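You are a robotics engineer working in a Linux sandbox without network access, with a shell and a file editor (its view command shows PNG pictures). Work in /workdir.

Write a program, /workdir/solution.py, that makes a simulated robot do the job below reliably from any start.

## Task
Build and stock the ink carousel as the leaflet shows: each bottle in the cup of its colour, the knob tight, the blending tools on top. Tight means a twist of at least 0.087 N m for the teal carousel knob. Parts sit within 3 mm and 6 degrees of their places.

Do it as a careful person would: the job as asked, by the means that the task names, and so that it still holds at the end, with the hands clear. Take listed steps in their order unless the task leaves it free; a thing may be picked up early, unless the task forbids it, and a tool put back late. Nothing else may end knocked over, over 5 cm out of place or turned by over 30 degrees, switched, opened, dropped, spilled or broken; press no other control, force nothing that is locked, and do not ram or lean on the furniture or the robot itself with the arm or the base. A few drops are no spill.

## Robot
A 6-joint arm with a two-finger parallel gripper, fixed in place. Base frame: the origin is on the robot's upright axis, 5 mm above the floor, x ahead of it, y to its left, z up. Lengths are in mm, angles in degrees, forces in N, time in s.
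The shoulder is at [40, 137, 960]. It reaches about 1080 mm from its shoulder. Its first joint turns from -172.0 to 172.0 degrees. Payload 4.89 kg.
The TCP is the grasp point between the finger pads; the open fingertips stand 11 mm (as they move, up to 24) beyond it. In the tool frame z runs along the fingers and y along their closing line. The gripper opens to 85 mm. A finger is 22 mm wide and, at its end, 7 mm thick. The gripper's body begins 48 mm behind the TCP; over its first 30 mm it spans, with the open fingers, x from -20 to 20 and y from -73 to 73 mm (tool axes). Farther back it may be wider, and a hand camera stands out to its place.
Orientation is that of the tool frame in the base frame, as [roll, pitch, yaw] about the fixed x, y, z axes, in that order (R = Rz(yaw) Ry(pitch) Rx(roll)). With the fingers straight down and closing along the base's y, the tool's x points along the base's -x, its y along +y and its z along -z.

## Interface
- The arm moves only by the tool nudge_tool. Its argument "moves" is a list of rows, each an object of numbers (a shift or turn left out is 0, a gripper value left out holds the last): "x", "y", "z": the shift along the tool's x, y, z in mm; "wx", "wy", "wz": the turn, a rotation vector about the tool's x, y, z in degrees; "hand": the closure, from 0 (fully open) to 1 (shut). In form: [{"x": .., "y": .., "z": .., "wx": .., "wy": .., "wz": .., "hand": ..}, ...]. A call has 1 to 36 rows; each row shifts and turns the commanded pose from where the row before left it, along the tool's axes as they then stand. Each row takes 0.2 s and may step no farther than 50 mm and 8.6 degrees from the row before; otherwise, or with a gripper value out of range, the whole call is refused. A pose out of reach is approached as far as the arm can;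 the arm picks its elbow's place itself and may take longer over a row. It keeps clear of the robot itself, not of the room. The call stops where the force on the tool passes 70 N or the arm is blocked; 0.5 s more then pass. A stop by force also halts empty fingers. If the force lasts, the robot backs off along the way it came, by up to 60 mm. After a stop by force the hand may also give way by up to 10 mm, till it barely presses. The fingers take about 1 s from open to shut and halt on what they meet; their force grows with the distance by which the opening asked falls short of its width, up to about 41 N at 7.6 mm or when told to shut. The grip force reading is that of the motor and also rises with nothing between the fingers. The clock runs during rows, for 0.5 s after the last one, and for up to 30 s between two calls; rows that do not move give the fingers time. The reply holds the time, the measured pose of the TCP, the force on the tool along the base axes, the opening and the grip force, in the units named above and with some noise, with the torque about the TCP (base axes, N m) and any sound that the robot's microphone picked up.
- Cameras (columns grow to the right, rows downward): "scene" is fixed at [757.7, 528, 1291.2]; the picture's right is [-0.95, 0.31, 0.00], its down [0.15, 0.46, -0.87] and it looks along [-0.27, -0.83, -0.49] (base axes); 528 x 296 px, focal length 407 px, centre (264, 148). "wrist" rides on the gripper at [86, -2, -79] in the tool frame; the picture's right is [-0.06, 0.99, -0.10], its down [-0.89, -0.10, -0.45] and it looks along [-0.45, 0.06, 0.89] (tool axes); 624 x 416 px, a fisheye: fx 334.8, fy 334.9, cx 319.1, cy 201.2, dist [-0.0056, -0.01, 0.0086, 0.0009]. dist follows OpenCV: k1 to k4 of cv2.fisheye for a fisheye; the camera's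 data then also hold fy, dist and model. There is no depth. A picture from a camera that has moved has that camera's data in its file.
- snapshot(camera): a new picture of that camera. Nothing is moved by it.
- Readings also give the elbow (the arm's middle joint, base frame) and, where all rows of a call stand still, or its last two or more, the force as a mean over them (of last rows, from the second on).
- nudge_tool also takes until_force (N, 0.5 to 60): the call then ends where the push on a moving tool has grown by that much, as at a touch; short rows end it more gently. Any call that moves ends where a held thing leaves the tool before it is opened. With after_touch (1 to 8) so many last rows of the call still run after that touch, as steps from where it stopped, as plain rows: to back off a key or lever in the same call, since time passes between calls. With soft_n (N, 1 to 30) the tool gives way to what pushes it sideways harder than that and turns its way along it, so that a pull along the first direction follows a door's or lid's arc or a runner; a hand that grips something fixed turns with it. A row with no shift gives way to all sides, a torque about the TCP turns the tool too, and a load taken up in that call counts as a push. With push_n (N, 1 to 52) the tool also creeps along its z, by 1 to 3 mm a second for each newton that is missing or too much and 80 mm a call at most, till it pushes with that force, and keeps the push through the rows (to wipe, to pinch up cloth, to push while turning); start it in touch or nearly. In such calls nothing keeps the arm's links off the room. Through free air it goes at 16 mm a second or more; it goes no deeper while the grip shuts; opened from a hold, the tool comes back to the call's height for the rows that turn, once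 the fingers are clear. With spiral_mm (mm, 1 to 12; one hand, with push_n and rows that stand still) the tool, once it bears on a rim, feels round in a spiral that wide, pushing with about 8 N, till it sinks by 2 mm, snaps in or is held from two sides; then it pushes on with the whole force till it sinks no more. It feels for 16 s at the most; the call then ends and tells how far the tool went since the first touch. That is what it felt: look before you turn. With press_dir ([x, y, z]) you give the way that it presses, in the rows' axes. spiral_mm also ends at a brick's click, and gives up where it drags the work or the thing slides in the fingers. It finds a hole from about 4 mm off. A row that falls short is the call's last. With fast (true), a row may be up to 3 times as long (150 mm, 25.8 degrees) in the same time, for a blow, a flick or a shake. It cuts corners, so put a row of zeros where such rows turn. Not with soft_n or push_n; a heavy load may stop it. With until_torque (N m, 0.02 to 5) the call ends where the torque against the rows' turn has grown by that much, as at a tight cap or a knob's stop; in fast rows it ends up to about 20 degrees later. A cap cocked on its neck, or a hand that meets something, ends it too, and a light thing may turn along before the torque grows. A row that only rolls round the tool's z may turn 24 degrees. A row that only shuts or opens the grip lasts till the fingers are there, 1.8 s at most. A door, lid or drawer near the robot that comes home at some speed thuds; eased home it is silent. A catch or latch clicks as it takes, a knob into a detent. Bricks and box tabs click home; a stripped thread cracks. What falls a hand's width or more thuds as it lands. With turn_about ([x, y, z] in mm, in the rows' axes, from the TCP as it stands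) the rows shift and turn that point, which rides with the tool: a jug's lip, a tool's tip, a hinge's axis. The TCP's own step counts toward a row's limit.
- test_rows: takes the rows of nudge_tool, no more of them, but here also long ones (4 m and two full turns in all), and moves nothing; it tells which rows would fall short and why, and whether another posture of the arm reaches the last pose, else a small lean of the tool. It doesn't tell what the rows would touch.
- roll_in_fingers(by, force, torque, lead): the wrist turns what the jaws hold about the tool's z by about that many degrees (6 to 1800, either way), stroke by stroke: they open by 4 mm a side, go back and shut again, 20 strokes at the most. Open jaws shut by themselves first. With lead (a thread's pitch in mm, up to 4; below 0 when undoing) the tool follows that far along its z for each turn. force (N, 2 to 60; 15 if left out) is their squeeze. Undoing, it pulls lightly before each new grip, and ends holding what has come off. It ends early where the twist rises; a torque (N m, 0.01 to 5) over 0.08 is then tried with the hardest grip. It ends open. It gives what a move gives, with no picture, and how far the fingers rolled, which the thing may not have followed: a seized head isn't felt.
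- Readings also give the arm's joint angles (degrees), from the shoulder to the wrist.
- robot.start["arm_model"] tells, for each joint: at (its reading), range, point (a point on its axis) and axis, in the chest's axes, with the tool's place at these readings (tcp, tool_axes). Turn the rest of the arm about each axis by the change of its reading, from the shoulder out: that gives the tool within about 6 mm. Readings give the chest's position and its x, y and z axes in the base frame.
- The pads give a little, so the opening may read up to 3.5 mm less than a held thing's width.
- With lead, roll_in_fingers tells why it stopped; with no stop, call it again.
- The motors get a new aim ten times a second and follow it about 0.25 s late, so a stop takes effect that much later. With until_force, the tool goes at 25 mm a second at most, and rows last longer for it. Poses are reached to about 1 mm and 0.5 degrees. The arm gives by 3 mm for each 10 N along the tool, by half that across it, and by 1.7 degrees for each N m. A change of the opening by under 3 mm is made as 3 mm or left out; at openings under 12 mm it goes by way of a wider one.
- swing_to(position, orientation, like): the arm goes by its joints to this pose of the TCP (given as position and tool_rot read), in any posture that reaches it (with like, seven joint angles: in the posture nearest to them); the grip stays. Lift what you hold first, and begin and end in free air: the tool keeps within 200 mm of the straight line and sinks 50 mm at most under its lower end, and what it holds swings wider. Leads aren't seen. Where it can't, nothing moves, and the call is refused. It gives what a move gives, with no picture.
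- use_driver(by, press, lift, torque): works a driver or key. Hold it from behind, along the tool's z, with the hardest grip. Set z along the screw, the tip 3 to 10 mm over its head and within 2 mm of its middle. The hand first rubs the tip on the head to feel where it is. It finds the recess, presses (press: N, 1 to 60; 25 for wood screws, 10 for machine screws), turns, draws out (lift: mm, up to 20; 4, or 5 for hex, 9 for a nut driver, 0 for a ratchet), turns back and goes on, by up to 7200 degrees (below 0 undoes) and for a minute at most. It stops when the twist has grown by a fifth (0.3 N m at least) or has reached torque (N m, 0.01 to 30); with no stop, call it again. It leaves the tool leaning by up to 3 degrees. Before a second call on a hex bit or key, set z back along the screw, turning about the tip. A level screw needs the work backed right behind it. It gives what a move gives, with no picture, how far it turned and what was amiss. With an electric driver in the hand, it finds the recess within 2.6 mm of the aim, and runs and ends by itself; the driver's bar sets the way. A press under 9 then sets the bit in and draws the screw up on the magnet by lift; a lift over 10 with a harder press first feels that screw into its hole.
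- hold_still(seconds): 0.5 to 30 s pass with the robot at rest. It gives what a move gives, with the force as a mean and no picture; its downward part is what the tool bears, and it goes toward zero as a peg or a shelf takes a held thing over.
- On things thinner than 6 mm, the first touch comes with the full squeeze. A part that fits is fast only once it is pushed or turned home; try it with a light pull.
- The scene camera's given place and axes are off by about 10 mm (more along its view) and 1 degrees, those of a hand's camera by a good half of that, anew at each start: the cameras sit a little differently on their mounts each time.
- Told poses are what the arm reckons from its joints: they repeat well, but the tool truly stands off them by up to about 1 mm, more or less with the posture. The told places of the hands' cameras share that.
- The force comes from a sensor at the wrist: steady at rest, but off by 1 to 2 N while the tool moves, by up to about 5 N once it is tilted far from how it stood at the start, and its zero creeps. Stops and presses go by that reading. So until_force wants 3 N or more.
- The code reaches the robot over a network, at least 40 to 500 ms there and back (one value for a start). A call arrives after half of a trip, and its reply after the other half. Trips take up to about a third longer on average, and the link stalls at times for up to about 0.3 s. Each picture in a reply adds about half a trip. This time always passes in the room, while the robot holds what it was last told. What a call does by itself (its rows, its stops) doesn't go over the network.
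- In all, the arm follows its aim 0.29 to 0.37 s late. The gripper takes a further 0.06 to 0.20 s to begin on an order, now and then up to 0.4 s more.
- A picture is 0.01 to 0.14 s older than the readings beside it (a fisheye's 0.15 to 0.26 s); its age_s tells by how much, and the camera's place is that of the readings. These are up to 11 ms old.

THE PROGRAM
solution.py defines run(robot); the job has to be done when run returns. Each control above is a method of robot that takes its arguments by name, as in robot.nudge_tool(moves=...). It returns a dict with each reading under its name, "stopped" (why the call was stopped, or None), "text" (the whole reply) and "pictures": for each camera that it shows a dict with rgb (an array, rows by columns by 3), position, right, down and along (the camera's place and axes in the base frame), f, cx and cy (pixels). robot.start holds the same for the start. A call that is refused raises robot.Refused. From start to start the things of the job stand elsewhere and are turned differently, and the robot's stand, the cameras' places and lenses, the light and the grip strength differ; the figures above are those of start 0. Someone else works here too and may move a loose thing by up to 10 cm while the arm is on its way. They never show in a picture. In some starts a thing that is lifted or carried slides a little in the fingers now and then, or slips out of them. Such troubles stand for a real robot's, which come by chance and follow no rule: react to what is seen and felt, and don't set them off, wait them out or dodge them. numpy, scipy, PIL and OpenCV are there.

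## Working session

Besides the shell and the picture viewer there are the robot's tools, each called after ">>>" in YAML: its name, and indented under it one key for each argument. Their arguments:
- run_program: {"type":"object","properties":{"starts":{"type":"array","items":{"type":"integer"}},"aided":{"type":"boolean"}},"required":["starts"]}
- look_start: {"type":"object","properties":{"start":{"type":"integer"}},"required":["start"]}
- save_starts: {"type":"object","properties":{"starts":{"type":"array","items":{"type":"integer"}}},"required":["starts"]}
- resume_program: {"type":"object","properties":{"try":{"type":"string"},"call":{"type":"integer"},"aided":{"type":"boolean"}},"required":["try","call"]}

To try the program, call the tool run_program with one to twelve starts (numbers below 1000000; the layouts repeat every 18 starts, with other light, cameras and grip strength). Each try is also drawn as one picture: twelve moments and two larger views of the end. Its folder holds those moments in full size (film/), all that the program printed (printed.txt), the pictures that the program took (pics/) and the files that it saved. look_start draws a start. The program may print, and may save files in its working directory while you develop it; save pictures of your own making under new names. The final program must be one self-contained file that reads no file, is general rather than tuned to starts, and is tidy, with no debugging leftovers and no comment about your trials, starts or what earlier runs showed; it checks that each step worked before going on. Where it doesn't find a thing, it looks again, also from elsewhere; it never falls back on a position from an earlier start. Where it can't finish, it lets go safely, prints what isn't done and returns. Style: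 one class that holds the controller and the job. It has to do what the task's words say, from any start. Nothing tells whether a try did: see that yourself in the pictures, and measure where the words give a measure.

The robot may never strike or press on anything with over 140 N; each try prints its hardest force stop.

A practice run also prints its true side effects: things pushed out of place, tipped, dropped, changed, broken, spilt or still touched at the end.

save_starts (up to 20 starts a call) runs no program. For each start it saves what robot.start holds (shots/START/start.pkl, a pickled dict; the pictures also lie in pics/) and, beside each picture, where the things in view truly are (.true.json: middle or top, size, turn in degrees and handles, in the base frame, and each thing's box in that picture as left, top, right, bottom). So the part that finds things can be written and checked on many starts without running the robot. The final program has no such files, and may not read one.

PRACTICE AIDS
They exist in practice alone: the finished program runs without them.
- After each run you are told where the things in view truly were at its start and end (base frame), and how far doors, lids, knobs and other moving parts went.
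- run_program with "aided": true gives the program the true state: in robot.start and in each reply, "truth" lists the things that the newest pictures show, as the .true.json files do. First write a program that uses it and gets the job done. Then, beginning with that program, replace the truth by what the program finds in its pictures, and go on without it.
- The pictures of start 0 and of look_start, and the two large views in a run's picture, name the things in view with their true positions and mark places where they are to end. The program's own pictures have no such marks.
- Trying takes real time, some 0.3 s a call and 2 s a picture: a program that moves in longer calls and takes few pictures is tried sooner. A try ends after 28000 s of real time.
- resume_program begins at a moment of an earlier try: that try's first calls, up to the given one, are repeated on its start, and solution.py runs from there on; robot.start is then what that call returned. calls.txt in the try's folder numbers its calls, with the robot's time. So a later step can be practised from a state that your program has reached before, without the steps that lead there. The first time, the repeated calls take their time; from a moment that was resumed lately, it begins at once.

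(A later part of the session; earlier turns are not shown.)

>>> run_program:
  starts: [0,1,2,3,4,5,6,7,8,9,10,11]
  aided: true

```text
start 0: the program ran to its end; ended at 56 s after 33 calls; force stops 0; side effects: none; picture: runs/007_start0/film.png
truly, at the start (base frame, mm): carousel foot middle [524.0, -292.0, 816.0], turned 66.0 degrees; large carousel tray middle [286.0, -641.0, 752.0], turned -137.0 degrees; black spacer tube middle [636.0, -100.0, 764.0], turned -161.0 degrees; small carousel tray middle [365.0, -500.0, 748.0], turned -110.0 degrees; brass glide ring middle [635.0, -207.0, 739.0], turned -93.0 degrees; brass glide ring middle [396.0, -308.0, 739.0], turned -24.0 degrees; sealed red ink bottle middle [701.0, -134.0, 769.0], turned 41.0 degrees; sealed orange ink bottle middle [666.0, -47.0, 769.0], turned 0.0 degrees; sealed yellow ink bottle middle [468.0, -185.0, 769.0], turned 106.0 degrees; sealed green ink bottle middle [429.0, -826.0, 769.0], turned -140.0 degrees; sealed teal ink bottle middle [852.0, -212.0, 769.0], turned 62.0 degrees; sealed blue ink bottle middle [662.0, -294.0, 769.0], turned 109.0 degrees; sealed purple ink bottle middle [553.0, -52.0, 769.0], turned -92.0 degrees; sealed pink ink bottle middle [484.0, -92.0, 769.0], turned 34.0 degrees; sealed brown ink bottle middle [432.0, -666.0, 769.0], turned 32.0 degrees; sealed grey ink bottle middle [615.0, 27.0, 769.0], turned 164.0 degrees
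truly, at the end (base frame, mm): carousel foot middle [524.0, -292.0, 816.0], turned 66.0 degrees; large carousel tray middle [286.0, -641.0, 752.0], turned -137.0 degrees; black spacer tube middle [636.0, -100.0, 764.0], turned -161.0 degrees; small carousel tray middle [365.0, -500.0, 748.0], turned -110.0 degrees; brass glide ring middle [635.0, -207.0, 739.0], turned -93.0 degrees; brass glide ring middle [396.0, -308.0, 739.0], turned -24.0 degrees; sealed red ink bottle middle [701.0, -134.0, 769.0], turned 41.0 degrees; sealed orange ink bottle middle [666.0, -47.0, 769.0], turned 0.0 degrees; sealed yellow ink bottle middle [468.0, -185.0, 769.0], turned 106.0 degrees; sealed green ink bottle middle [429.0, -826.0, 769.0], turned -140.0 degrees; sealed teal ink bottle middle [852.0, -212.0, 769.0], turned 62.0 degrees; sealed blue ink bottle middle [662.0, -294.0, 769.0], turned 109.0 degrees; sealed purple ink bottle middle [553.0, -52.0, 769.0], turned -92.0 degrees; sealed pink ink bottle middle [484.0, -92.0, 769.0], turned 34.0 degrees; sealed brown ink bottle middle [432.0, -666.0, 769.0], turned 32.0 degrees; sealed grey ink bottle middle [615.0, 27.0, 769.0], turned 164.0 degrees

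start 1: the program ran to its end; ended at 43 s after 33 calls; force stops 0; side effects: none; picture: runs/007_start1/film.png
truly, at the start (base frame, mm): carousel foot middle [511.0, -488.0, 832.0], turned -131.0 degrees; large carousel tray middle [145.0, -703.0, 766.0], turned -114.0 degrees; black spacer tube middle [224.0, -802.0, 778.0], turned 14.0 degrees; small carousel tray middle [281.0, -596.0, 762.0], turned -110.0 degrees; brass glide ring middle [536.0, -164.0, 752.0], turned -30.0 degrees; brass glide ring middle [456.0, -312.0, 752.0], turned -137.0 degrees; sealed red ink bottle middle [648.0, -66.0, 783.0], turned 2.0 degrees; sealed orange ink bottle middle [716.0, -444.0, 783.0], turned -66.0 degrees; sealed yellow ink bottle middle [546.0, -221.0, 783.0], turned 167.0 degrees; sealed green ink bottle middle [483.0, -256.0, 783.0], turned -179.0 degrees; sealed teal ink bottle middle [598.0, -280.0, 783.0], turned 25.0 degrees; sealed blue ink bottle middle [318.0, -765.0, 783.0], turned 147.0 degrees; sealed purple ink bottle middle [638.0, -562.0, 783.0], turned 39.0 degrees; sealed pink ink bottle middle [369.0, -381.0, 783.0], turned 44.0 degrees; sealed brown ink bottle middle [286.0, -805.0, 783.0], turned 146.0 degrees; sealed grey ink bottle middle [752.0, -66.0, 783.0], turned 66.0 degrees
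truly, at the end (base frame, mm): carousel foot middle [511.0, -488.0, 832.0], turned -131.0 degrees; large carousel tray middle [145.0, -703.0, 766.0], turned -114.0 degrees; black spacer tube middle [224.0, -802.0, 778.0], turned 14.0 degrees; small carousel tray middle [281.0, -596.0, 762.0], turned -110.0 degrees; brass glide ring middle [536.0, -164.0, 752.0], turned -30.0 degrees; brass glide ring middle [456.0, -312.0, 752.0], turned -137.0 degrees; sealed red ink bottle middle [648.0, -66.0, 783.0], turned 2.0 degrees; sealed orange ink bottle middle [716.0, -444.0, 783.0], turned -66.0 degrees; sealed yellow ink bottle middle [546.0, -221.0, 783.0], turned 167.0 degrees; sealed green ink bottle middle [483.0, -256.0, 783.0], turned -179.0 degrees; sealed teal ink bottle middle [598.0, -280.0, 783.0], turned 25.0 degrees; sealed blue ink bottle middle [318.0, -765.0, 783.0], turned 147.0 degrees; sealed purple ink bottle middle [638.0, -562.0, 783.0], turned 39.0 degrees; sealed pink ink bottle middle [369.0, -381.0, 783.0], turned 44.0 degrees; sealed brown ink bottle middle [286.0, -805.0, 783.0], turned 146.0 degrees; sealed grey ink bottle middle [752.0, -66.0, 783.0], turned 66.0 degrees

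start 2: the program ran to its end; ended at 40 s after 33 calls; force stops 0; side effects: none; picture: runs/007_start2/film.png
truly, at the start (base frame, mm): carousel foot middle [353.0, -559.0, 826.0], turned -132.0 degrees; large carousel tray middle [-10.0, -736.0, 761.0], turned -121.0 degrees; black spacer tube middle [451.0, -683.0, 774.0], turned 48.0 degrees; small carousel tray middle [156.0, -701.0, 757.0], turned -50.0 degrees; brass glide ring middle [390.0, -402.0, 748.0], turned 53.0 degrees; brass glide ring middle [499.0, -457.0, 748.0], turned 134.0 degrees; sealed red ink bottle middle [441.0, -342.0, 778.0], turned -12.0 degrees; sealed orange ink bottle middle [166.0, -507.0, 778.0], turned 152.0 degrees; sealed yellow ink bottle middle [147.0, -867.0, 778.0], turned 42.0 degrees; sealed green ink bottle middle [672.0, -281.0, 778.0], turned 22.0 degrees; sealed teal ink bottle middle [605.0, -500.0, 778.0], turned 22.0 degrees; sealed blue ink bottle middle [664.0, -466.0, 778.0], turned -142.0 degrees; sealed purple ink bottle middle [635.0, -640.0, 778.0], turned -78.0 degrees; sealed pink ink bottle middle [475.0, -529.0, 778.0], turned 96.0 degrees; sealed brown ink bottle middle [351.0, -771.0, 778.0], turned -142.0 degrees; sealed grey ink bottle middle [-11.0, -879.0, 778.0], turned 151.0 degrees
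truly, at the end (base frame, mm): carousel foot middle [353.0, -559.0, 826.0], turned -132.0 degrees; large carousel tray middle [-10.0, -736.0, 761.0], turned -121.0 degrees; black spacer tube middle [451.0, -683.0, 774.0], turned 48.0 degrees; small carousel tray middle [156.0, -701.0, 757.0], turned -50.0 degrees; brass glide ring middle [390.0, -402.0, 748.0], turned 53.0 degrees; brass glide ring middle [499.0, -457.0, 748.0], turned 134.0 degrees; sealed red ink bottle middle [441.0, -342.0, 778.0], turned -12.0 degrees; sealed orange ink bottle middle [166.0, -507.0, 778.0], turned 152.0 degrees; sealed yellow ink bottle middle [147.0, -867.0, 778.0], turned 42.0 degrees; sealed green ink bottle middle [672.0, -281.0, 778.0], turned 22.0 degrees; sealed teal ink bottle middle [605.0, -500.0, 778.0], turned 22.0 degrees; sealed blue ink bottle middle [664.0, -466.0, 778.0], turned -142.0 degrees; sealed purple ink bottle middle [635.0, -640.0, 778.0], turned -78.0 degrees; sealed pink ink bottle middle [475.0, -529.0, 778.0], turned 96.0 degrees; sealed brown ink bottle middle [351.0, -771.0, 778.0], turned -142.0 degrees; sealed grey ink bottle middle [-11.0, -879.0, 778.0], turned 151.0 degrees

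start 3: the program ran to its end; ended at 42 s after 33 calls; force stops 0; side effects: none; picture: runs/007_start3/film.png
truly, at the start (base frame, mm): carousel foot middle [209.0, -607.0, 831.0], turned -151.0 degrees; large carousel tray middle [-16.0, -639.0, 765.0], turned -151.0 degrees; black spacer tube middle [392.0, -680.0, 777.0], turned 3.0 degrees; small carousel tray middle [-165.0, -736.0, 761.0], turned 137.0 degrees; brass glide ring middle [342.0, -345.0, 752.0], turned -60.0 degrees; brass glide ring middle [561.0, -494.0, 752.0], turned -61.0 degrees; sealed red ink bottle middle [365.0, -593.0, 782.0], turned -65.0 degrees; sealed orange ink bottle middle [37.0, -787.0, 782.0], turned -166.0 degrees; sealed yellow ink bottle middle [69.0, -952.0, 782.0], turned 167.0 degrees; sealed green ink bottle middle [274.0, -695.0, 782.0], turned 36.0 degrees; sealed teal ink bottle middle [250.0, -742.0, 782.0], turned -40.0 degrees; sealed blue ink bottle middle [484.0, -312.0, 782.0], turned -75.0 degrees; sealed purple ink bottle middle [104.0, -477.0, 782.0], turned -163.0 degrees; sealed pink ink bottle middle [146.0, -780.0, 782.0], turned 61.0 degrees; sealed brown ink bottle middle [373.0, -409.0, 782.0], turned 145.0 degrees; sealed grey ink bottle middle [193.0, -408.0, 782.0], turned -14.0 degrees
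truly, at the end (base frame, mm): carousel foot middle [209.0, -607.0, 831.0], turned -151.0 degrees; large carousel tray middle [-16.0, -639.0, 765.0], turned -151.0 degrees; black spacer tube middle [392.0, -680.0, 777.0], turned 3.0 degrees; small carousel tray middle [-165.0, -736.0, 761.0], turned 137.0 degrees; brass glide ring middle [342.0, -345.0, 752.0], turned -60.0 degrees; brass glide ring middle [561.0, -494.0, 752.0], turned -61.0 degrees; sealed red ink bottle middle [365.0, -593.0, 782.0], turned -65.0 degrees; sealed orange ink bottle middle [37.0, -787.0, 782.0], turned -166.0 degrees; sealed yellow ink bottle middle [69.0, -952.0, 782.0], turned 167.0 degrees; sealed green ink bottle middle [274.0, -695.0, 782.0], turned 36.0 degrees; sealed teal ink bottle middle [250.0, -742.0, 782.0], turned -40.0 degrees; sealed blue ink bottle middle [484.0, -312.0, 782.0], turned -75.0 degrees; sealed purple ink bottle middle [104.0, -477.0, 782.0], turned -163.0 degrees; sealed pink ink bottle middle [146.0, -780.0, 782.0], turned 61.0 degrees; sealed brown ink bottle middle [373.0, -409.0, 782.0], turned 145.0 degrees; sealed grey ink bottle middle [193.0, -408.0, 782.0], turned -14.0 degrees

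start 4: the program ran to its end; ended at 50 s after 33 calls; force stops 0; side effects: none; picture: runs/007_start4/film.png
truly, at the start (base frame, mm): carousel foot middle [563.0, -390.0, 833.0], turned -135.0 degrees; large carousel tray middle [388.0, -548.0, 766.0], turned -98.0 degrees; black spacer tube middle [515.0, -678.0, 779.0], turned 137.0 degrees; small carousel tray middle [198.0, -672.0, 762.0], turned -56.0 degrees; brass glide ring middle [688.0, -179.0, 752.0], turned -87.0 degrees; brass glide ring middle [470.0, -315.0, 752.0], turned -112.0 degrees; sealed red ink bottle middle [340.0, -677.0, 784.0], turned -81.0 degrees; sealed orange ink bottle middle [569.0, -172.0, 784.0], turned -114.0 degrees; sealed yellow ink bottle middle [606.0, -590.0, 784.0], turned 63.0 degrees; sealed green ink bottle middle [659.0, -230.0, 784.0], turned 86.0 degrees; sealed teal ink bottle middle [751.0, -103.0, 784.0], turned -46.0 degrees; sealed blue ink bottle middle [434.0, -679.0, 784.0], turned 88.0 degrees; sealed purple ink bottle middle [695.0, -381.0, 784.0], turned 104.0 degrees; sealed pink ink bottle middle [665.0, -311.0, 784.0], turned 52.0 degrees; sealed brown ink bottle middle [398.0, -864.0, 784.0], turned 110.0 degrees; sealed grey ink bottle middle [529.0, -626.0, 784.0], turned -153.0 degrees
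truly, at the end (base frame, mm): carousel foot middle [563.0, -390.0, 833.0], turned -135.0 degrees; large carousel tray middle [388.0, -548.0, 766.0], turned -98.0 degrees; black spacer tube middle [515.0, -678.0, 779.0], turned 137.0 degrees; small carousel tray middle [198.0, -672.0, 762.0], turned -56.0 degrees; brass glide ring middle [688.0, -179.0, 752.0], turned -87.0 degrees; brass glide ring middle [470.0, -315.0, 752.0], turned -112.0 degrees; sealed red ink bottle middle [340.0, -677.0, 784.0], turned -81.0 degrees; sealed orange ink bottle middle [569.0, -172.0, 784.0], turned -114.0 degrees; sealed yellow ink bottle middle [606.0, -590.0, 784.0], turned 63.0 degrees; sealed green ink bottle middle [659.0, -230.0, 784.0], turned 86.0 degrees; sealed teal ink bottle middle [751.0, -103.0, 784.0], turned -46.0 degrees; sealed blue ink bottle middle [434.0, -679.0, 784.0], turned 88.0 degrees; sealed purple ink bottle middle [695.0, -381.0, 784.0], turned 104.0 degrees; sealed pink ink bottle middle [665.0, -311.0, 784.0], turned 52.0 degrees; sealed brown ink bottle middle [398.0, -864.0, 784.0], turned 110.0 degrees; sealed grey ink bottle middle [529.0, -626.0, 784.0], turned -153.0 degrees

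start 5: the program ran to its end; ended at 50 s after 33 calls; force stops 0; side effects: none; picture: runs/007_start5/film.png
truly, at the start (base frame, mm): carousel foot middle [503.0, -434.0, 825.0], turned -150.0 degrees; large carousel tray middle [127.0, -687.0, 759.0], turned -152.0 degrees; black spacer tube middle [383.0, -327.0, 772.0], turned -52.0 degrees; small carousel tray middle [280.0, -633.0, 755.0], turned -141.0 degrees; brass glide ring middle [795.0, -244.0, 746.0], turned -94.0 degrees; brass glide ring middle [353.0, -387.0, 746.0], turned -73.0 degrees; sealed red ink bottle middle [169.0, -849.0, 777.0], turned 50.0 degrees; sealed orange ink bottle middle [485.0, -289.0, 777.0], turned 18.0 degrees; sealed yellow ink bottle middle [724.0, -425.0, 777.0], turned 149.0 degrees; sealed green ink bottle middle [456.0, -651.0, 777.0], turned 62.0 degrees; sealed teal ink bottle middle [638.0, -553.0, 777.0], turned -148.0 degrees; sealed blue ink bottle middle [598.0, -406.0, 777.0], turned -36.0 degrees; sealed purple ink bottle middle [590.0, -319.0, 777.0], turned 158.0 degrees; sealed pink ink bottle middle [685.0, -289.0, 777.0], turned -68.0 degrees; sealed brown ink bottle middle [728.0, -308.0, 777.0], turned -112.0 degrees; sealed grey ink bottle middle [450.0, -706.0, 777.0], turned 32.0 degrees
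truly, at the end (base frame, mm): carousel foot middle [503.0, -434.0, 825.0], turned -150.0 degrees; large carousel tray middle [127.0, -687.0, 759.0], turned -152.0 degrees; black spacer tube middle [383.0, -327.0, 772.0], turned -52.0 degrees; small carousel tray middle [280.0, -633.0, 755.0], turned -141.0 degrees; brass glide ring middle [795.0, -244.0, 746.0], turned -94.0 degrees; brass glide ring middle [353.0, -387.0, 746.0], turned -73.0 degrees; sealed red ink bottle middle [169.0, -849.0, 777.0], turned 50.0 degrees; sealed orange ink bottle middle [485.0, -289.0, 777.0], turned 18.0 degrees; sealed yellow ink bottle middle [724.0, -425.0, 777.0], turned 149.0 degrees; sealed green ink bottle middle [456.0, -651.0, 777.0], turned 62.0 degrees; sealed teal ink bottle middle [638.0, -553.0, 777.0], turned -148.0 degrees; sealed blue ink bottle middle [598.0, -406.0, 777.0], turned -36.0 degrees; sealed purple ink bottle middle [590.0, -319.0, 777.0], turned 158.0 degrees; sealed pink ink bottle middle [685.0, -289.0, 777.0], turned -68.0 degrees; sealed brown ink bottle middle [728.0, -308.0, 777.0], turned -112.0 degrees; sealed grey ink bottle middle [450.0, -706.0, 777.0], turned 32.0 degrees

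start 6: the program ran to its end; ended at 49 s after 33 calls; force stops 0; side effects: none; picture: runs/007_start6/film.png
truly, at the start (base frame, mm): carousel foot middle [555.0, -466.0, 818.0], turned -117.0 degrees; large carousel tray middle [352.0, -565.0, 751.0], turned -94.0 degrees; black spacer tube middle [386.0, -391.0, 764.0], turned -97.0 degrees; small carousel tray middle [286.0, -755.0, 747.0], turned -24.0 degrees; brass glide ring middle [650.0, -523.0, 738.0], turned -135.0 degrees; brass glide ring middle [574.0, -200.0, 738.0], turned 34.0 degrees; sealed red ink bottle middle [642.0, -158.0, 769.0], turned 3.0 degrees; sealed orange ink bottle middle [600.0, -360.0, 769.0], turned 140.0 degrees; sealed yellow ink bottle middle [495.0, -698.0, 769.0], turned 47.0 degrees; sealed green ink bottle middle [844.0, -317.0, 769.0], turned 52.0 degrees; sealed teal ink bottle middle [665.0, -344.0, 769.0], turned 95.0 degrees; sealed blue ink bottle middle [903.0, -370.0, 769.0], turned -8.0 degrees; sealed purple ink bottle middle [454.0, -348.0, 769.0], turned 49.0 degrees; sealed pink ink bottle middle [456.0, -711.0, 769.0], turned 133.0 degrees; sealed brown ink bottle middle [408.0, -882.0, 769.0], turned 55.0 degrees; sealed grey ink bottle middle [609.0, -566.0, 769.0], turned -91.0 degrees
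truly, at the end (base frame, mm): carousel foot middle [555.0, -466.0, 818.0], turned -117.0 degrees; large carousel tray middle [352.0, -565.0, 751.0], turned -94.0 degrees; black spacer tube middle [386.0, -391.0, 764.0], turned -97.0 degrees; small carousel tray middle [286.0, -755.0, 747.0], turned -24.0 degrees; brass glide ring middle [650.0, -523.0, 738.0], turned -135.0 degrees; brass glide ring middle [574.0, -200.0, 738.0], turned 34.0 degrees; sealed red ink bottle middle [642.0, -158.0, 769.0], turned 3.0 degrees; sealed orange ink bottle middle [600.0, -360.0, 769.0], turned 140.0 degrees; sealed yellow ink bottle middle [495.0, -698.0, 769.0], turned 47.0 degrees; sealed green ink bottle middle [844.0, -317.0, 769.0], turned 52.0 degrees; sealed teal ink bottle middle [665.0, -344.0, 769.0], turned 95.0 degrees; sealed blue ink bottle middle [903.0, -370.0, 769.0], turned -8.0 degrees; sealed purple ink bottle middle [454.0, -348.0, 769.0], turned 49.0 degrees; sealed pink ink bottle middle [456.0, -711.0, 769.0], turned 133.0 degrees; sealed brown ink bottle middle [408.0, -882.0, 769.0], turned 55.0 degrees; sealed grey ink bottle middle [609.0, -566.0, 769.0], turned -91.0 degrees

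start 7: the program ran to its end; ended at 42 s after 33 calls; force stops 0; side effects: none; picture: runs/007_start7/film.png
truly, at the start (base frame, mm): carousel foot middle [375.0, -582.0, 830.0], turned -134.0 degrees; large carousel tray middle [11.0, -774.0, 764.0], turned -128.0 degrees; black spacer tube middle [414.0, -673.0, 777.0], turned 161.0 degrees; small carousel tray middle [162.0, -625.0, 760.0], turned -128.0 degrees; brass glide ring middle [584.0, -439.0, 751.0], turned 154.0 degrees; brass glide ring middle [281.0, -436.0, 751.0], turned -119.0 degrees; sealed red ink bottle middle [187.0, -928.0, 782.0], turned -64.0 degrees; sealed orange ink bottle middle [643.0, -567.0, 782.0], turned 67.0 degrees; sealed yellow ink bottle middle [611.0, -602.0, 782.0], turned 26.0 degrees; sealed green ink bottle middle [580.0, -313.0, 782.0], turned 119.0 degrees; sealed teal ink bottle middle [469.0, -459.0, 782.0], turned 57.0 degrees; sealed blue ink bottle middle [790.0, -317.0, 782.0], turned -64.0 degrees; sealed purple ink bottle middle [571.0, -365.0, 782.0], turned 101.0 degrees; sealed pink ink bottle middle [313.0, -512.0, 782.0], turned 174.0 degrees; sealed brown ink bottle middle [360.0, -717.0, 782.0], turned 61.0 degrees; sealed grey ink bottle middle [687.0, -500.0, 782.0], turned -59.0 degrees
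truly, at the end (base frame, mm): carousel foot middle [375.0, -582.0, 830.0], turned -134.0 degrees; large carousel tray middle [11.0, -774.0, 764.0], turned -128.0 degrees; black spacer tube middle [414.0, -673.0, 777.0], turned 161.0 degrees; small carousel tray middle [162.0, -625.0, 760.0], turned -128.0 degrees; brass glide ring middle [584.0, -439.0, 751.0], turned 154.0 degrees; brass glide ring middle [281.0, -436.0, 751.0], turned -119.0 degrees; sealed red ink bottle middle [187.0, -928.0, 782.0], turned -64.0 degrees; sealed orange ink bottle middle [643.0, -567.0, 782.0], turned 67.0 degrees; sealed yellow ink bottle middle [611.0, -602.0, 782.0], turned 26.0 degrees; sealed green ink bottle middle [580.0, -313.0, 782.0], turned 119.0 degrees; sealed teal ink bottle middle [469.0, -459.0, 782.0], turned 57.0 degrees; sealed blue ink bottle middle [790.0, -317.0, 782.0], turned -64.0 degrees; sealed purple ink bottle middle [571.0, -365.0, 782.0], turned 101.0 degrees; sealed pink ink bottle middle [313.0, -512.0, 782.0], turned 174.0 degrees; sealed brown ink bottle middle [360.0, -717.0, 782.0], turned 61.0 degrees; sealed grey ink bottle middle [687.0, -500.0, 782.0], turned -59.0 degrees

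start 8: the program ran to its end; ended at 58 s after 33 calls; force stops 0; side effects: none; picture: runs/007_start8/film.png
truly, at the start (base frame, mm): carousel foot middle [636.0, -437.0, 819.0], turned -134.0 degrees; large carousel tray middle [343.0, -672.0, 751.0], turned -91.0 degrees; black spacer tube middle [404.0, -784.0, 764.0], turned -48.0 degrees; small carousel tray middle [481.0, -574.0, 747.0], turned -130.0 degrees; brass glide ring middle [789.0, -39.0, 738.0], turned -16.0 degrees; brass glide ring middle [913.0, -163.0, 738.0], turned -108.0 degrees; sealed red ink bottle middle [749.0, -283.0, 769.0], turned 121.0 degrees; sealed orange ink bottle middle [639.0, -60.0, 769.0], turned -165.0 degrees; sealed yellow ink bottle middle [599.0, -78.0, 769.0], turned 25.0 degrees; sealed green ink bottle middle [902.0, -223.0, 769.0], turned -24.0 degrees; sealed teal ink bottle middle [570.0, -690.0, 769.0], turned 39.0 degrees; sealed blue ink bottle middle [825.0, -377.0, 769.0], turned 166.0 degrees; sealed purple ink bottle middle [685.0, 15.0, 769.0], turned -45.0 degrees; sealed pink ink bottle middle [772.0, -324.0, 769.0], turned -135.0 degrees; sealed brown ink bottle middle [527.0, -895.0, 769.0], turned 96.0 degrees; sealed grey ink bottle middle [679.0, -176.0, 769.0], turned 65.0 degrees
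truly, at the end (base frame, mm): carousel foot middle [636.0, -437.0, 819.0], turned -134.0 degrees; large carousel tray middle [343.0, -672.0, 751.0], turned -91.0 degrees; black spacer tube middle [404.0, -784.0, 764.0], turned -48.0 degrees; small carousel tray middle [481.0, -574.0, 747.0], turned -130.0 degrees; brass glide ring middle [789.0, -39.0, 738.0], turned -16.0 degrees; sealed orange ink bottle middle [639.0, -60.0, 769.0], turned -165.0 degrees; sealed yellow ink bottle middle [599.0, -78.0, 769.0], turned 25.0 degrees; sealed teal ink bottle middle [570.0, -690.0, 769.0], turned 39.0 degrees; sealed blue ink bottle middle [825.0, -377.0, 769.0], turned 166.0 degrees; sealed purple ink bottle middle [685.0, 15.0, 769.0], turned -45.0 degrees; sealed pink ink bottle middle [772.0, -324.0, 769.0], turned -135.0 degrees; sealed brown ink bottle middle [527.0, -895.0, 769.0], turned 96.0 degrees; sealed grey ink bottle middle [679.0, -176.0, 769.0], turned 65.0 degrees; wooden blending tool middle [510.0, -311.0, 771.0], turned 1.0 degrees; wooden blending tool middle [534.0, -245.0, 771.0], turned 96.0 degrees; wooden blending tool middle [703.0, -89.0, 771.0], turned 64.0 degrees

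start 9: the program ran to its end; ended at 43 s after 33 calls; force stops 0; side effects: none; picture: runs/007_start9/film.png
truly, at the start (base frame, mm): carousel foot middle [355.0, -672.0, 828.0], turned -131.0 degrees; large carousel tray middle [174.0, -743.0, 763.0], turned -118.0 degrees; black spacer tube middle [247.0, -842.0, 775.0], turned -96.0 degrees; small carousel tray middle [37.0, -863.0, 759.0], turned 124.0 degrees; brass glide ring middle [584.0, -255.0, 750.0], turned 156.0 degrees; brass glide ring middle [558.0, -440.0, 750.0], turned -43.0 degrees; sealed red ink bottle middle [372.0, -902.0, 780.0], turned -65.0 degrees; sealed orange ink bottle middle [103.0, -982.0, 780.0], turned -98.0 degrees; sealed yellow ink bottle middle [177.0, -910.0, 780.0], turned 38.0 degrees; sealed green ink bottle middle [292.0, -802.0, 780.0], turned -27.0 degrees; sealed teal ink bottle middle [565.0, -384.0, 780.0], turned -122.0 degrees; sealed blue ink bottle middle [371.0, -798.0, 780.0], turned 158.0 degrees; sealed purple ink bottle middle [206.0, -979.0, 780.0], turned -117.0 degrees; sealed pink ink bottle middle [668.0, -543.0, 780.0], turned 52.0 degrees; sealed brown ink bottle middle [719.0, -430.0, 780.0], turned 36.0 degrees; sealed grey ink bottle middle [571.0, -509.0, 780.0], turned 5.0 degrees
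truly, at the end (base frame, mm): carousel foot middle [355.0, -672.0, 828.0], turned -131.0 degrees; large carousel tray middle [174.0, -743.0, 763.0], turned -118.0 degrees; black spacer tube middle [247.0, -842.0, 775.0], turned -96.0 degrees; small carousel tray middle [37.0, -863.0, 759.0], turned 124.0 degrees; brass glide ring middle [584.0, -255.0, 750.0], turned 156.0 degrees; brass glide ring middle [558.0, -440.0, 750.0], turned -43.0 degrees; sealed red ink bottle middle [372.0, -902.0, 780.0], turned -65.0 degrees; sealed orange ink bottle middle [103.0, -982.0, 780.0], turned -98.0 degrees; sealed yellow ink bottle middle [177.0, -910.0, 780.0], turned 38.0 degrees; sealed green ink bottle middle [292.0, -802.0, 780.0], turned -27.0 degrees; sealed teal ink bottle middle [565.0, -384.0, 780.0], turned -122.0 degrees; sealed blue ink bottle middle [371.0, -798.0, 780.0], turned 158.0 degrees; sealed purple ink bottle middle [206.0, -979.0, 780.0], turned -117.0 degrees; sealed pink ink bottle middle [668.0, -543.0, 780.0], turned 52.0 degrees; sealed brown ink bottle middle [719.0, -430.0, 780.0], turned 36.0 degrees; sealed grey ink bottle middle [571.0, -509.0, 780.0], turned 5.0 degrees

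start 10: the program ran to its end; ended at 50 s after 33 calls; force stops 0; side effects: none; picture: runs/007_start10/film.png
truly, at the start (base frame, mm): carousel foot middle [376.0, -564.0, 824.0], turned -140.0 degrees; large carousel tray middle [182.0, -666.0, 753.0], turned -135.0 degrees; black spacer tube middle [335.0, -926.0, 766.0], turned 129.0 degrees; small carousel tray middle [3.0, -778.0, 749.0], turned -126.0 degrees; brass glide ring middle [704.0, -409.0, 739.0], turned 178.0 degrees; brass glide ring middle [285.0, -478.0, 739.0], turned -138.0 degrees; sealed red ink bottle middle [515.0, -514.0, 772.0], turned -151.0 degrees; sealed orange ink bottle middle [584.0, -366.0, 772.0], turned -35.0 degrees; sealed yellow ink bottle middle [447.0, -661.0, 772.0], turned 99.0 degrees; sealed green ink bottle middle [253.0, -913.0, 772.0], turned 41.0 degrees; sealed teal ink bottle middle [239.0, -514.0, 772.0], turned 90.0 degrees; sealed blue ink bottle middle [317.0, -402.0, 772.0], turned -31.0 degrees; sealed purple ink bottle middle [135.0, -988.0, 772.0], turned -97.0 degrees; sealed pink ink bottle middle [566.0, -215.0, 772.0], turned 67.0 degrees; sealed brown ink bottle middle [493.0, -552.0, 772.0], turned -136.0 degrees; sealed grey ink bottle middle [283.0, -776.0, 772.0], turned 150.0 degrees
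truly, at the end (base frame, mm): carousel foot middle [376.0, -564.0, 824.0], turned -140.0 degrees; large carousel tray middle [182.0, -666.0, 753.0], turned -135.0 degrees; black spacer tube middle [335.0, -926.0, 766.0], turned 129.0 degrees; small carousel tray middle [3.0, -778.0, 749.0], turned -126.0 degrees; brass glide ring middle [704.0, -409.0, 739.0], turned 178.0 degrees; brass glide ring middle [285.0, -478.0, 739.0], turned -138.0 degrees; sealed red ink bottle middle [515.0, -514.0, 772.0], turned -151.0 degrees; sealed orange ink bottle middle [584.0, -366.0, 772.0], turned -35.0 degrees; sealed yellow ink bottle middle [447.0, -661.0, 772.0], turned 99.0 degrees; sealed green ink bottle middle [253.0, -913.0, 772.0], turned 41.0 degrees; sealed teal ink bottle middle [239.0, -514.0, 772.0], turned 90.0 degrees; sealed blue ink bottle middle [317.0, -402.0, 772.0], turned -31.0 degrees; sealed purple ink bottle middle [135.0, -988.0, 772.0], turned -97.0 degrees; sealed pink ink bottle middle [566.0, -215.0, 772.0], turned 67.0 degrees; sealed brown ink bottle middle [493.0, -552.0, 772.0], turned -136.0 degrees; sealed grey ink bottle middle [283.0, -776.0, 772.0], turned 150.0 degrees

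start 11: the program ran to its end; ended at 48 s after 33 calls; force stops 0; side effects: none; picture: runs/007_start11/film.png
truly, at the start (base frame, mm): carousel foot middle [582.0, -430.0, 827.0], turned -115.0 degrees; large carousel tray middle [338.0, -753.0, 761.0], turned -106.0 degrees; black spacer tube middle [457.0, -432.0, 773.0], turned -50.0 degrees; small carousel tray middle [453.0, -624.0, 757.0], turned -114.0 degrees; brass glide ring middle [675.0, -164.0, 747.0], turned -7.0 degrees; brass glide ring middle [900.0, -272.0, 747.0], turned -79.0 degrees; sealed red ink bottle middle [604.0, -672.0, 778.0], turned -45.0 degrees; sealed orange ink bottle middle [754.0, -439.0, 778.0], turned -156.0 degrees; sealed yellow ink bottle middle [658.0, -612.0, 778.0], turned -148.0 degrees; sealed green ink bottle middle [642.0, -268.0, 778.0], turned 72.0 degrees; sealed teal ink bottle middle [690.0, -112.0, 778.0], turned 67.0 degrees; sealed blue ink bottle middle [535.0, -179.0, 778.0], turned 40.0 degrees; sealed purple ink bottle middle [523.0, -325.0, 778.0], turned -81.0 degrees; sealed pink ink bottle middle [585.0, -849.0, 778.0], turned -41.0 degrees; sealed brown ink bottle middle [808.0, -232.0, 778.0], turned 72.0 degrees; sealed grey ink bottle middle [526.0, -827.0, 778.0], turned 110.0 degrees
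truly, at the end (base frame, mm): carousel foot middle [582.0, -430.0, 827.0], turned -115.0 degrees; large carousel tray middle [338.0, -753.0, 761.0], turned -106.0 degrees; black spacer tube middle [457.0, -432.0, 773.0], turned -50.0 degrees; small carousel tray middle [453.0, -624.0, 757.0], turned -114.0 degrees; brass glide ring middle [675.0, -164.0, 747.0], turned -7.0 degrees; sealed red ink bottle middle [604.0, -672.0, 778.0], turned -45.0 degrees; sealed orange ink bottle middle [754.0, -439.0, 778.0], turned -156.0 degrees; sealed yellow ink bottle middle [658.0, -612.0, 778.0], turned -148.0 degrees; sealed green ink bottle middle [642.0, -268.0, 778.0], turned 72.0 degrees; sealed teal ink bottle middle [690.0, -112.0, 778.0], turned 67.0 degrees; sealed blue ink bottle middle [535.0, -179.0, 778.0], turned 40.0 degrees; sealed purple ink bottle middle [523.0, -325.0, 778.0], turned -81.0 degrees; sealed pink ink bottle middle [585.0, -849.0, 778.0], turned -41.0 degrees; sealed brown ink bottle middle [808.0, -232.0, 778.0], turned 72.0 degrees; sealed grey ink bottle middle [526.0, -827.0, 778.0], turned 110.0 degrees; wooden blending tool middle [811.0, -292.0, 780.0], turned -161.0 degrees
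```

>>> run_program:
  starts: [12,13,14,15,16,17]
  aided: true

```text
start 12: the program ran to its end; ended at 51 s after 33 calls; force stops 0; side effects: none; picture: runs/008_start12/film.png
truly, at the start (base frame, mm): carousel foot middle [350.0, -654.0, 811.0], turned 134.0 degrees; large carousel tray middle [-25.0, -755.0, 748.0], turned -145.0 degrees; black spacer tube middle [707.0, -478.0, 760.0], turned -137.0 degrees; small carousel tray middle [175.0, -719.0, 744.0], turned -144.0 degrees; brass glide ring middle [495.0, -561.0, 735.0], turned 172.0 degrees; brass glide ring middle [376.0, -456.0, 735.0], turned 148.0 degrees; sealed red ink bottle middle [400.0, -527.0, 764.0], turned 151.0 degrees; sealed orange ink bottle middle [618.0, -522.0, 764.0], turned 44.0 degrees; sealed yellow ink bottle middle [586.0, -563.0, 764.0], turned -65.0 degrees; sealed green ink bottle middle [142.0, -888.0, 764.0], turned 89.0 degrees; sealed teal ink bottle middle [24.0, -912.0, 764.0], turned 29.0 degrees; sealed blue ink bottle middle [382.0, -786.0, 764.0], turned -34.0 degrees; sealed purple ink bottle middle [213.0, -1009.0, 764.0], turned -43.0 degrees; sealed pink ink bottle middle [698.0, -307.0, 764.0], turned -120.0 degrees; sealed brown ink bottle middle [638.0, -399.0, 764.0], turned 95.0 degrees; sealed grey ink bottle middle [573.0, -684.0, 764.0], turned -41.0 degrees
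truly, at the end (base frame, mm): carousel foot middle [350.0, -654.0, 811.0], turned 134.0 degrees; large carousel tray middle [-25.0, -755.0, 748.0], turned -145.0 degrees; black spacer tube middle [707.0, -478.0, 760.0], turned -137.0 degrees; small carousel tray middle [175.0, -719.0, 744.0], turned -144.0 degrees; brass glide ring middle [495.0, -561.0, 735.0], turned 172.0 degrees; brass glide ring middle [376.0, -456.0, 735.0], turned 148.0 degrees; sealed red ink bottle middle [400.0, -527.0, 764.0], turned 151.0 degrees; sealed orange ink bottle middle [618.0, -522.0, 764.0], turned 44.0 degrees; sealed yellow ink bottle middle [586.0, -563.0, 764.0], turned -65.0 degrees; sealed green ink bottle middle [142.0, -888.0, 764.0], turned 89.0 degrees; sealed teal ink bottle middle [24.0, -912.0, 764.0], turned 29.0 degrees; sealed blue ink bottle middle [382.0, -786.0, 764.0], turned -34.0 degrees; sealed purple ink bottle middle [213.0, -1009.0, 764.0], turned -43.0 degrees; sealed pink ink bottle middle [698.0, -307.0, 764.0], turned -120.0 degrees; sealed brown ink bottle middle [638.0, -399.0, 764.0], turned 95.0 degrees; sealed grey ink bottle middle [573.0, -684.0, 764.0], turned -41.0 degrees

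start 13: the program ran to its end; ended at 44 s after 33 calls; force stops 0; side effects: none; picture: runs/008_start13/film.png
truly, at the start (base frame, mm): carousel foot middle [433.0, -639.0, 829.0], turned -138.0 degrees; large carousel tray middle [255.0, -697.0, 763.0], turned -166.0 degrees; black spacer tube middle [186.0, -974.0, 775.0], turned 114.0 degrees; small carousel tray middle [53.0, -828.0, 759.0], turned 147.0 degrees; brass glide ring middle [599.0, -477.0, 749.0], turned -26.0 degrees; brass glide ring middle [645.0, -653.0, 749.0], turned -71.0 degrees; sealed red ink bottle middle [714.0, -604.0, 780.0], turned -5.0 degrees; sealed orange ink bottle middle [298.0, -905.0, 780.0], turned 92.0 degrees; sealed yellow ink bottle middle [329.0, -509.0, 780.0], turned -108.0 degrees; sealed green ink bottle middle [493.0, -541.0, 780.0], turned 47.0 degrees; sealed teal ink bottle middle [86.0, -956.0, 780.0], turned -122.0 degrees; sealed blue ink bottle middle [274.0, -860.0, 780.0], turned -133.0 degrees; sealed purple ink bottle middle [487.0, -460.0, 780.0], turned 138.0 degrees; sealed pink ink bottle middle [787.0, -660.0, 780.0], turned 125.0 degrees; sealed brown ink bottle middle [395.0, -481.0, 780.0], turned -69.0 degrees; sealed grey ink bottle middle [642.0, -575.0, 780.0], turned 106.0 degrees
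truly, at the end (base frame, mm): carousel foot middle [433.0, -639.0, 829.0], turned -138.0 degrees; large carousel tray middle [255.0, -697.0, 763.0], turned -166.0 degrees; black spacer tube middle [186.0, -974.0, 775.0], turned 114.0 degrees; small carousel tray middle [53.0, -828.0, 759.0], turned 147.0 degrees; brass glide ring middle [599.0, -477.0, 749.0], turned -26.0 degrees; brass glide ring middle [645.0, -653.0, 749.0], turned -71.0 degrees; sealed red ink bottle middle [714.0, -604.0, 780.0], turned -5.0 degrees; sealed orange ink bottle middle [298.0, -905.0, 780.0], turned 92.0 degrees; sealed yellow ink bottle middle [329.0, -509.0, 780.0], turned -108.0 degrees; sealed green ink bottle middle [493.0, -541.0, 780.0], turned 47.0 degrees; sealed teal ink bottle middle [86.0, -956.0, 780.0], turned -122.0 degrees; sealed blue ink bottle middle [274.0, -860.0, 780.0], turned -133.0 degrees; sealed purple ink bottle middle [487.0, -460.0, 780.0], turned 138.0 degrees; sealed pink ink bottle middle [787.0, -660.0, 780.0], turned 125.0 degrees; sealed brown ink bottle middle [395.0, -481.0, 780.0], turned -69.0 degrees; sealed grey ink bottle middle [642.0, -575.0, 780.0], turned 106.0 degrees

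start 14: the program ran to its end; ended at 48 s after 33 calls; force stops 0; side effects: none; picture: runs/008_start14/film.png
truly, at the start (base frame, mm): carousel foot middle [208.0, -508.0, 824.0], turned 91.0 degrees; large carousel tray middle [78.0, -691.0, 758.0], turned -128.0 degrees; black spacer tube middle [34.0, -950.0, 770.0], turned -47.0 degrees; small carousel tray middle [-92.0, -819.0, 754.0], turned -155.0 degrees; brass glide ring middle [686.0, -347.0, 745.0], turned -52.0 degrees; brass glide ring middle [696.0, -593.0, 745.0], turned 79.0 degrees; sealed red ink bottle middle [573.0, -465.0, 775.0], turned -167.0 degrees; sealed orange ink bottle middle [473.0, -369.0, 775.0], turned 164.0 degrees; sealed yellow ink bottle middle [676.0, -670.0, 775.0], turned 28.0 degrees; sealed green ink bottle middle [128.0, -821.0, 775.0], turned -111.0 degrees; sealed teal ink bottle middle [529.0, -407.0, 775.0], turned -116.0 degrees; sealed blue ink bottle middle [341.0, -615.0, 775.0], turned -11.0 degrees; sealed purple ink bottle middle [500.0, -316.0, 775.0], turned 51.0 degrees; sealed pink ink bottle middle [294.0, -798.0, 775.0], turned -128.0 degrees; sealed brown ink bottle middle [433.0, -688.0, 775.0], turned 84.0 degrees; sealed grey ink bottle middle [308.0, -410.0, 775.0], turned -16.0 degrees
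truly, at the end (base frame, mm): carousel foot middle [208.0, -508.0, 824.0], turned 91.0 degrees; large carousel tray middle [78.0, -691.0, 758.0], turned -128.0 degrees; black spacer tube middle [34.0, -950.0, 770.0], turned -47.0 degrees; small carousel tray middle [-92.0, -819.0, 754.0], turned -155.0 degrees; brass glide ring middle [686.0, -347.0, 745.0], turned -52.0 degrees; brass glide ring middle [696.0, -593.0, 745.0], turned 79.0 degrees; sealed red ink bottle middle [573.0, -465.0, 775.0], turned -167.0 degrees; sealed orange ink bottle middle [473.0, -369.0, 775.0], turned 164.0 degrees; sealed yellow ink bottle middle [676.0, -670.0, 775.0], turned 28.0 degrees; sealed green ink bottle middle [128.0, -821.0, 775.0], turned -111.0 degrees; sealed teal ink bottle middle [529.0, -407.0, 775.0], turned -116.0 degrees; sealed blue ink bottle middle [341.0, -615.0, 775.0], turned -11.0 degrees; sealed purple ink bottle middle [500.0, -316.0, 775.0], turned 51.0 degrees; sealed pink ink bottle middle [294.0, -798.0, 775.0], turned -128.0 degrees; sealed brown ink bottle middle [433.0, -688.0, 775.0], turned 84.0 degrees; sealed grey ink bottle middle [308.0, -410.0, 775.0], turned -16.0 degrees

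start 15: the program ran to its end; ended at 56 s after 33 calls; force stops 0; side effects: none; picture: runs/008_start15/film.png
truly, at the start (base frame, mm): carousel foot middle [442.0, -547.0, 831.0], turned -71.0 degrees; large carousel tray middle [110.0, -772.0, 760.0], turned -129.0 degrees; black spacer tube middle [455.0, -408.0, 773.0], turned 93.0 degrees; small carousel tray middle [275.0, -722.0, 756.0], turned -153.0 degrees; brass glide ring middle [836.0, -281.0, 746.0], turned -42.0 degrees; brass glide ring middle [628.0, -394.0, 746.0], turned -102.0 degrees; sealed red ink bottle middle [626.0, -664.0, 779.0], turned 111.0 degrees; sealed orange ink bottle middle [562.0, -618.0, 779.0], turned 139.0 degrees; sealed yellow ink bottle middle [716.0, -577.0, 779.0], turned -78.0 degrees; sealed green ink bottle middle [758.0, -511.0, 779.0], turned -19.0 degrees; sealed teal ink bottle middle [731.0, -354.0, 779.0], turned 112.0 degrees; sealed blue ink bottle middle [289.0, -894.0, 779.0], turned 15.0 degrees; sealed purple ink bottle middle [596.0, -488.0, 779.0], turned -154.0 degrees; sealed pink ink bottle middle [536.0, -724.0, 779.0], turned 99.0 degrees; sealed brown ink bottle middle [507.0, -636.0, 779.0], turned -29.0 degrees; sealed grey ink bottle middle [652.0, -588.0, 779.0], turned -162.0 degrees
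truly, at the end (base frame, mm): carousel foot middle [442.0, -547.0, 831.0], turned -71.0 degrees; large carousel tray middle [110.0, -772.0, 760.0], turned -129.0 degrees; black spacer tube middle [455.0, -408.0, 773.0], turned 93.0 degrees; small carousel tray middle [275.0, -722.0, 756.0], turned -153.0 degrees; brass glide ring middle [836.0, -281.0, 746.0], turned -42.0 degrees; brass glide ring middle [628.0, -394.0, 746.0], turned -102.0 degrees; sealed red ink bottle middle [626.0, -664.0, 779.0], turned 111.0 degrees; sealed orange ink bottle middle [562.0, -618.0, 779.0], turned 139.0 degrees; sealed yellow ink bottle middle [716.0, -577.0, 779.0], turned -78.0 degrees; sealed green ink bottle middle [758.0, -511.0, 779.0], turned -19.0 degrees; sealed teal ink bottle middle [731.0, -354.0, 779.0], turned 112.0 degrees; sealed blue ink bottle middle [289.0, -894.0, 779.0], turned 15.0 degrees; sealed purple ink bottle middle [596.0, -488.0, 779.0], turned -154.0 degrees; sealed pink ink bottle middle [536.0, -724.0, 779.0], turned 99.0 degrees; sealed brown ink bottle middle [507.0, -636.0, 779.0], turned -29.0 degrees; sealed grey ink bottle middle [652.0, -588.0, 779.0], turned -162.0 degrees

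start 16: the program ran to its end; ended at 48 s after 33 calls; force stops 0; side effects: none; picture: runs/008_start16/film.png
truly, at the start (base frame, mm): carousel foot middle [648.0, -204.0, 822.0], turned 71.0 degrees; large carousel tray middle [550.0, -423.0, 749.0], turned -69.0 degrees; black spacer tube middle [500.0, -259.0, 763.0], turned -19.0 degrees; small carousel tray middle [505.0, -633.0, 745.0], turned -174.0 degrees; brass glide ring middle [775.0, 1.0, 735.0], turned 111.0 degrees; brass glide ring middle [637.0, 121.0, 735.0], turned -34.0 degrees; sealed red ink bottle middle [577.0, 47.0, 769.0], turned 67.0 degrees; sealed orange ink bottle middle [528.0, 1.0, 769.0], turned 64.0 degrees; sealed yellow ink bottle middle [627.0, -33.0, 769.0], turned -61.0 degrees; sealed green ink bottle middle [709.0, -412.0, 769.0], turned 120.0 degrees; sealed teal ink bottle middle [709.0, 229.0, 769.0], turned -89.0 degrees; sealed blue ink bottle middle [655.0, -603.0, 769.0], turned -19.0 degrees; sealed purple ink bottle middle [741.0, -609.0, 769.0], turned 39.0 degrees; sealed pink ink bottle middle [699.0, 158.0, 769.0], turned -117.0 degrees; sealed brown ink bottle middle [798.0, -240.0, 769.0], turned 140.0 degrees; sealed grey ink bottle middle [678.0, -532.0, 769.0], turned -61.0 degrees
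truly, at the end (base frame, mm): carousel foot middle [648.0, -204.0, 822.0], turned 71.0 degrees; large carousel tray middle [550.0, -423.0, 749.0], turned -69.0 degrees; black spacer tube middle [500.0, -259.0, 763.0], turned -19.0 degrees; small carousel tray middle [505.0, -633.0, 745.0], turned -174.0 degrees; brass glide ring middle [775.0, 1.0, 735.0], turned 111.0 degrees; brass glide ring middle [637.0, 121.0, 735.0], turned -34.0 degrees; sealed red ink bottle middle [577.0, 47.0, 769.0], turned 67.0 degrees; sealed orange ink bottle middle [528.0, 1.0, 769.0], turned 64.0 degrees; sealed yellow ink bottle middle [627.0, -33.0, 769.0], turned -61.0 degrees; sealed green ink bottle middle [709.0, -412.0, 769.0], turned 120.0 degrees; sealed teal ink bottle middle [709.0, 229.0, 769.0], turned -89.0 degrees; sealed blue ink bottle middle [655.0, -603.0, 769.0], turned -19.0 degrees; sealed purple ink bottle middle [741.0, -609.0, 769.0], turned 39.0 degrees; sealed pink ink bottle middle [699.0, 158.0, 769.0], turned -117.0 degrees; sealed brown ink bottle middle [798.0, -240.0, 769.0], turned 140.0 degrees; sealed grey ink bottle middle [678.0, -532.0, 769.0], turned -61.0 degrees

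start 17: the program ran to its end; ended at 51 s after 33 calls; force stops 0; side effects: none; picture: runs/008_start17/film.png
truly, at the start (base frame, mm): carousel foot middle [387.0, -557.0, 836.0], turned -33.0 degrees; large carousel tray middle [170.0, -689.0, 766.0], turned -115.0 degrees; black spacer tube middle [278.0, -891.0, 779.0], turned 26.0 degrees; small carousel tray middle [-9.0, -789.0, 762.0], turned 130.0 degrees; brass glide ring middle [618.0, -487.0, 752.0], turned 154.0 degrees; brass glide ring middle [600.0, -225.0, 752.0], turned 92.0 degrees; sealed red ink bottle middle [97.0, -873.0, 784.0], turned -29.0 degrees; sealed orange ink bottle middle [368.0, -789.0, 784.0], turned 74.0 degrees; sealed yellow ink bottle middle [751.0, -546.0, 784.0], turned -99.0 degrees; sealed green ink bottle middle [589.0, -442.0, 784.0], turned 21.0 degrees; sealed teal ink bottle middle [528.0, -645.0, 784.0], turned -84.0 degrees; sealed blue ink bottle middle [368.0, -413.0, 784.0], turned 40.0 degrees; sealed purple ink bottle middle [61.0, -966.0, 784.0], turned 139.0 degrees; sealed pink ink bottle middle [448.0, -672.0, 784.0], turned -87.0 degrees; sealed brown ink bottle middle [476.0, -437.0, 784.0], turned -74.0 degrees; sealed grey ink bottle middle [580.0, -606.0, 784.0], turned 52.0 degrees
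truly, at the end (base frame, mm): carousel foot middle [387.0, -557.0, 836.0], turned -33.0 degrees; large carousel tray middle [170.0, -689.0, 766.0], turned -115.0 degrees; black spacer tube middle [278.0, -891.0, 779.0], turned 26.0 degrees; small carousel tray middle [-9.0, -789.0, 762.0], turned 130.0 degrees; brass glide ring middle [618.0, -487.0, 752.0], turned 154.0 degrees; brass glide ring middle [600.0, -225.0, 752.0], turned 92.0 degrees; sealed red ink bottle middle [97.0, -873.0, 784.0], turned -29.0 degrees; sealed orange ink bottle middle [368.0, -789.0, 784.0], turned 74.0 degrees; sealed yellow ink bottle middle [751.0, -546.0, 784.0], turned -99.0 degrees; sealed green ink bottle middle [589.0, -442.0, 784.0], turned 21.0 degrees; sealed teal ink bottle middle [528.0, -645.0, 784.0], turned -84.0 degrees; sealed blue ink bottle middle [368.0, -413.0, 784.0], turned 40.0 degrees; sealed purple ink bottle middle [61.0, -966.0, 784.0], turned 139.0 degrees; sealed pink ink bottle middle [448.0, -672.0, 784.0], turned -87.0 degrees; sealed brown ink bottle middle [476.0, -437.0, 784.0], turned -74.0 degrees; sealed grey ink bottle middle [580.0, -606.0, 784.0], turned 52.0 degrees
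```

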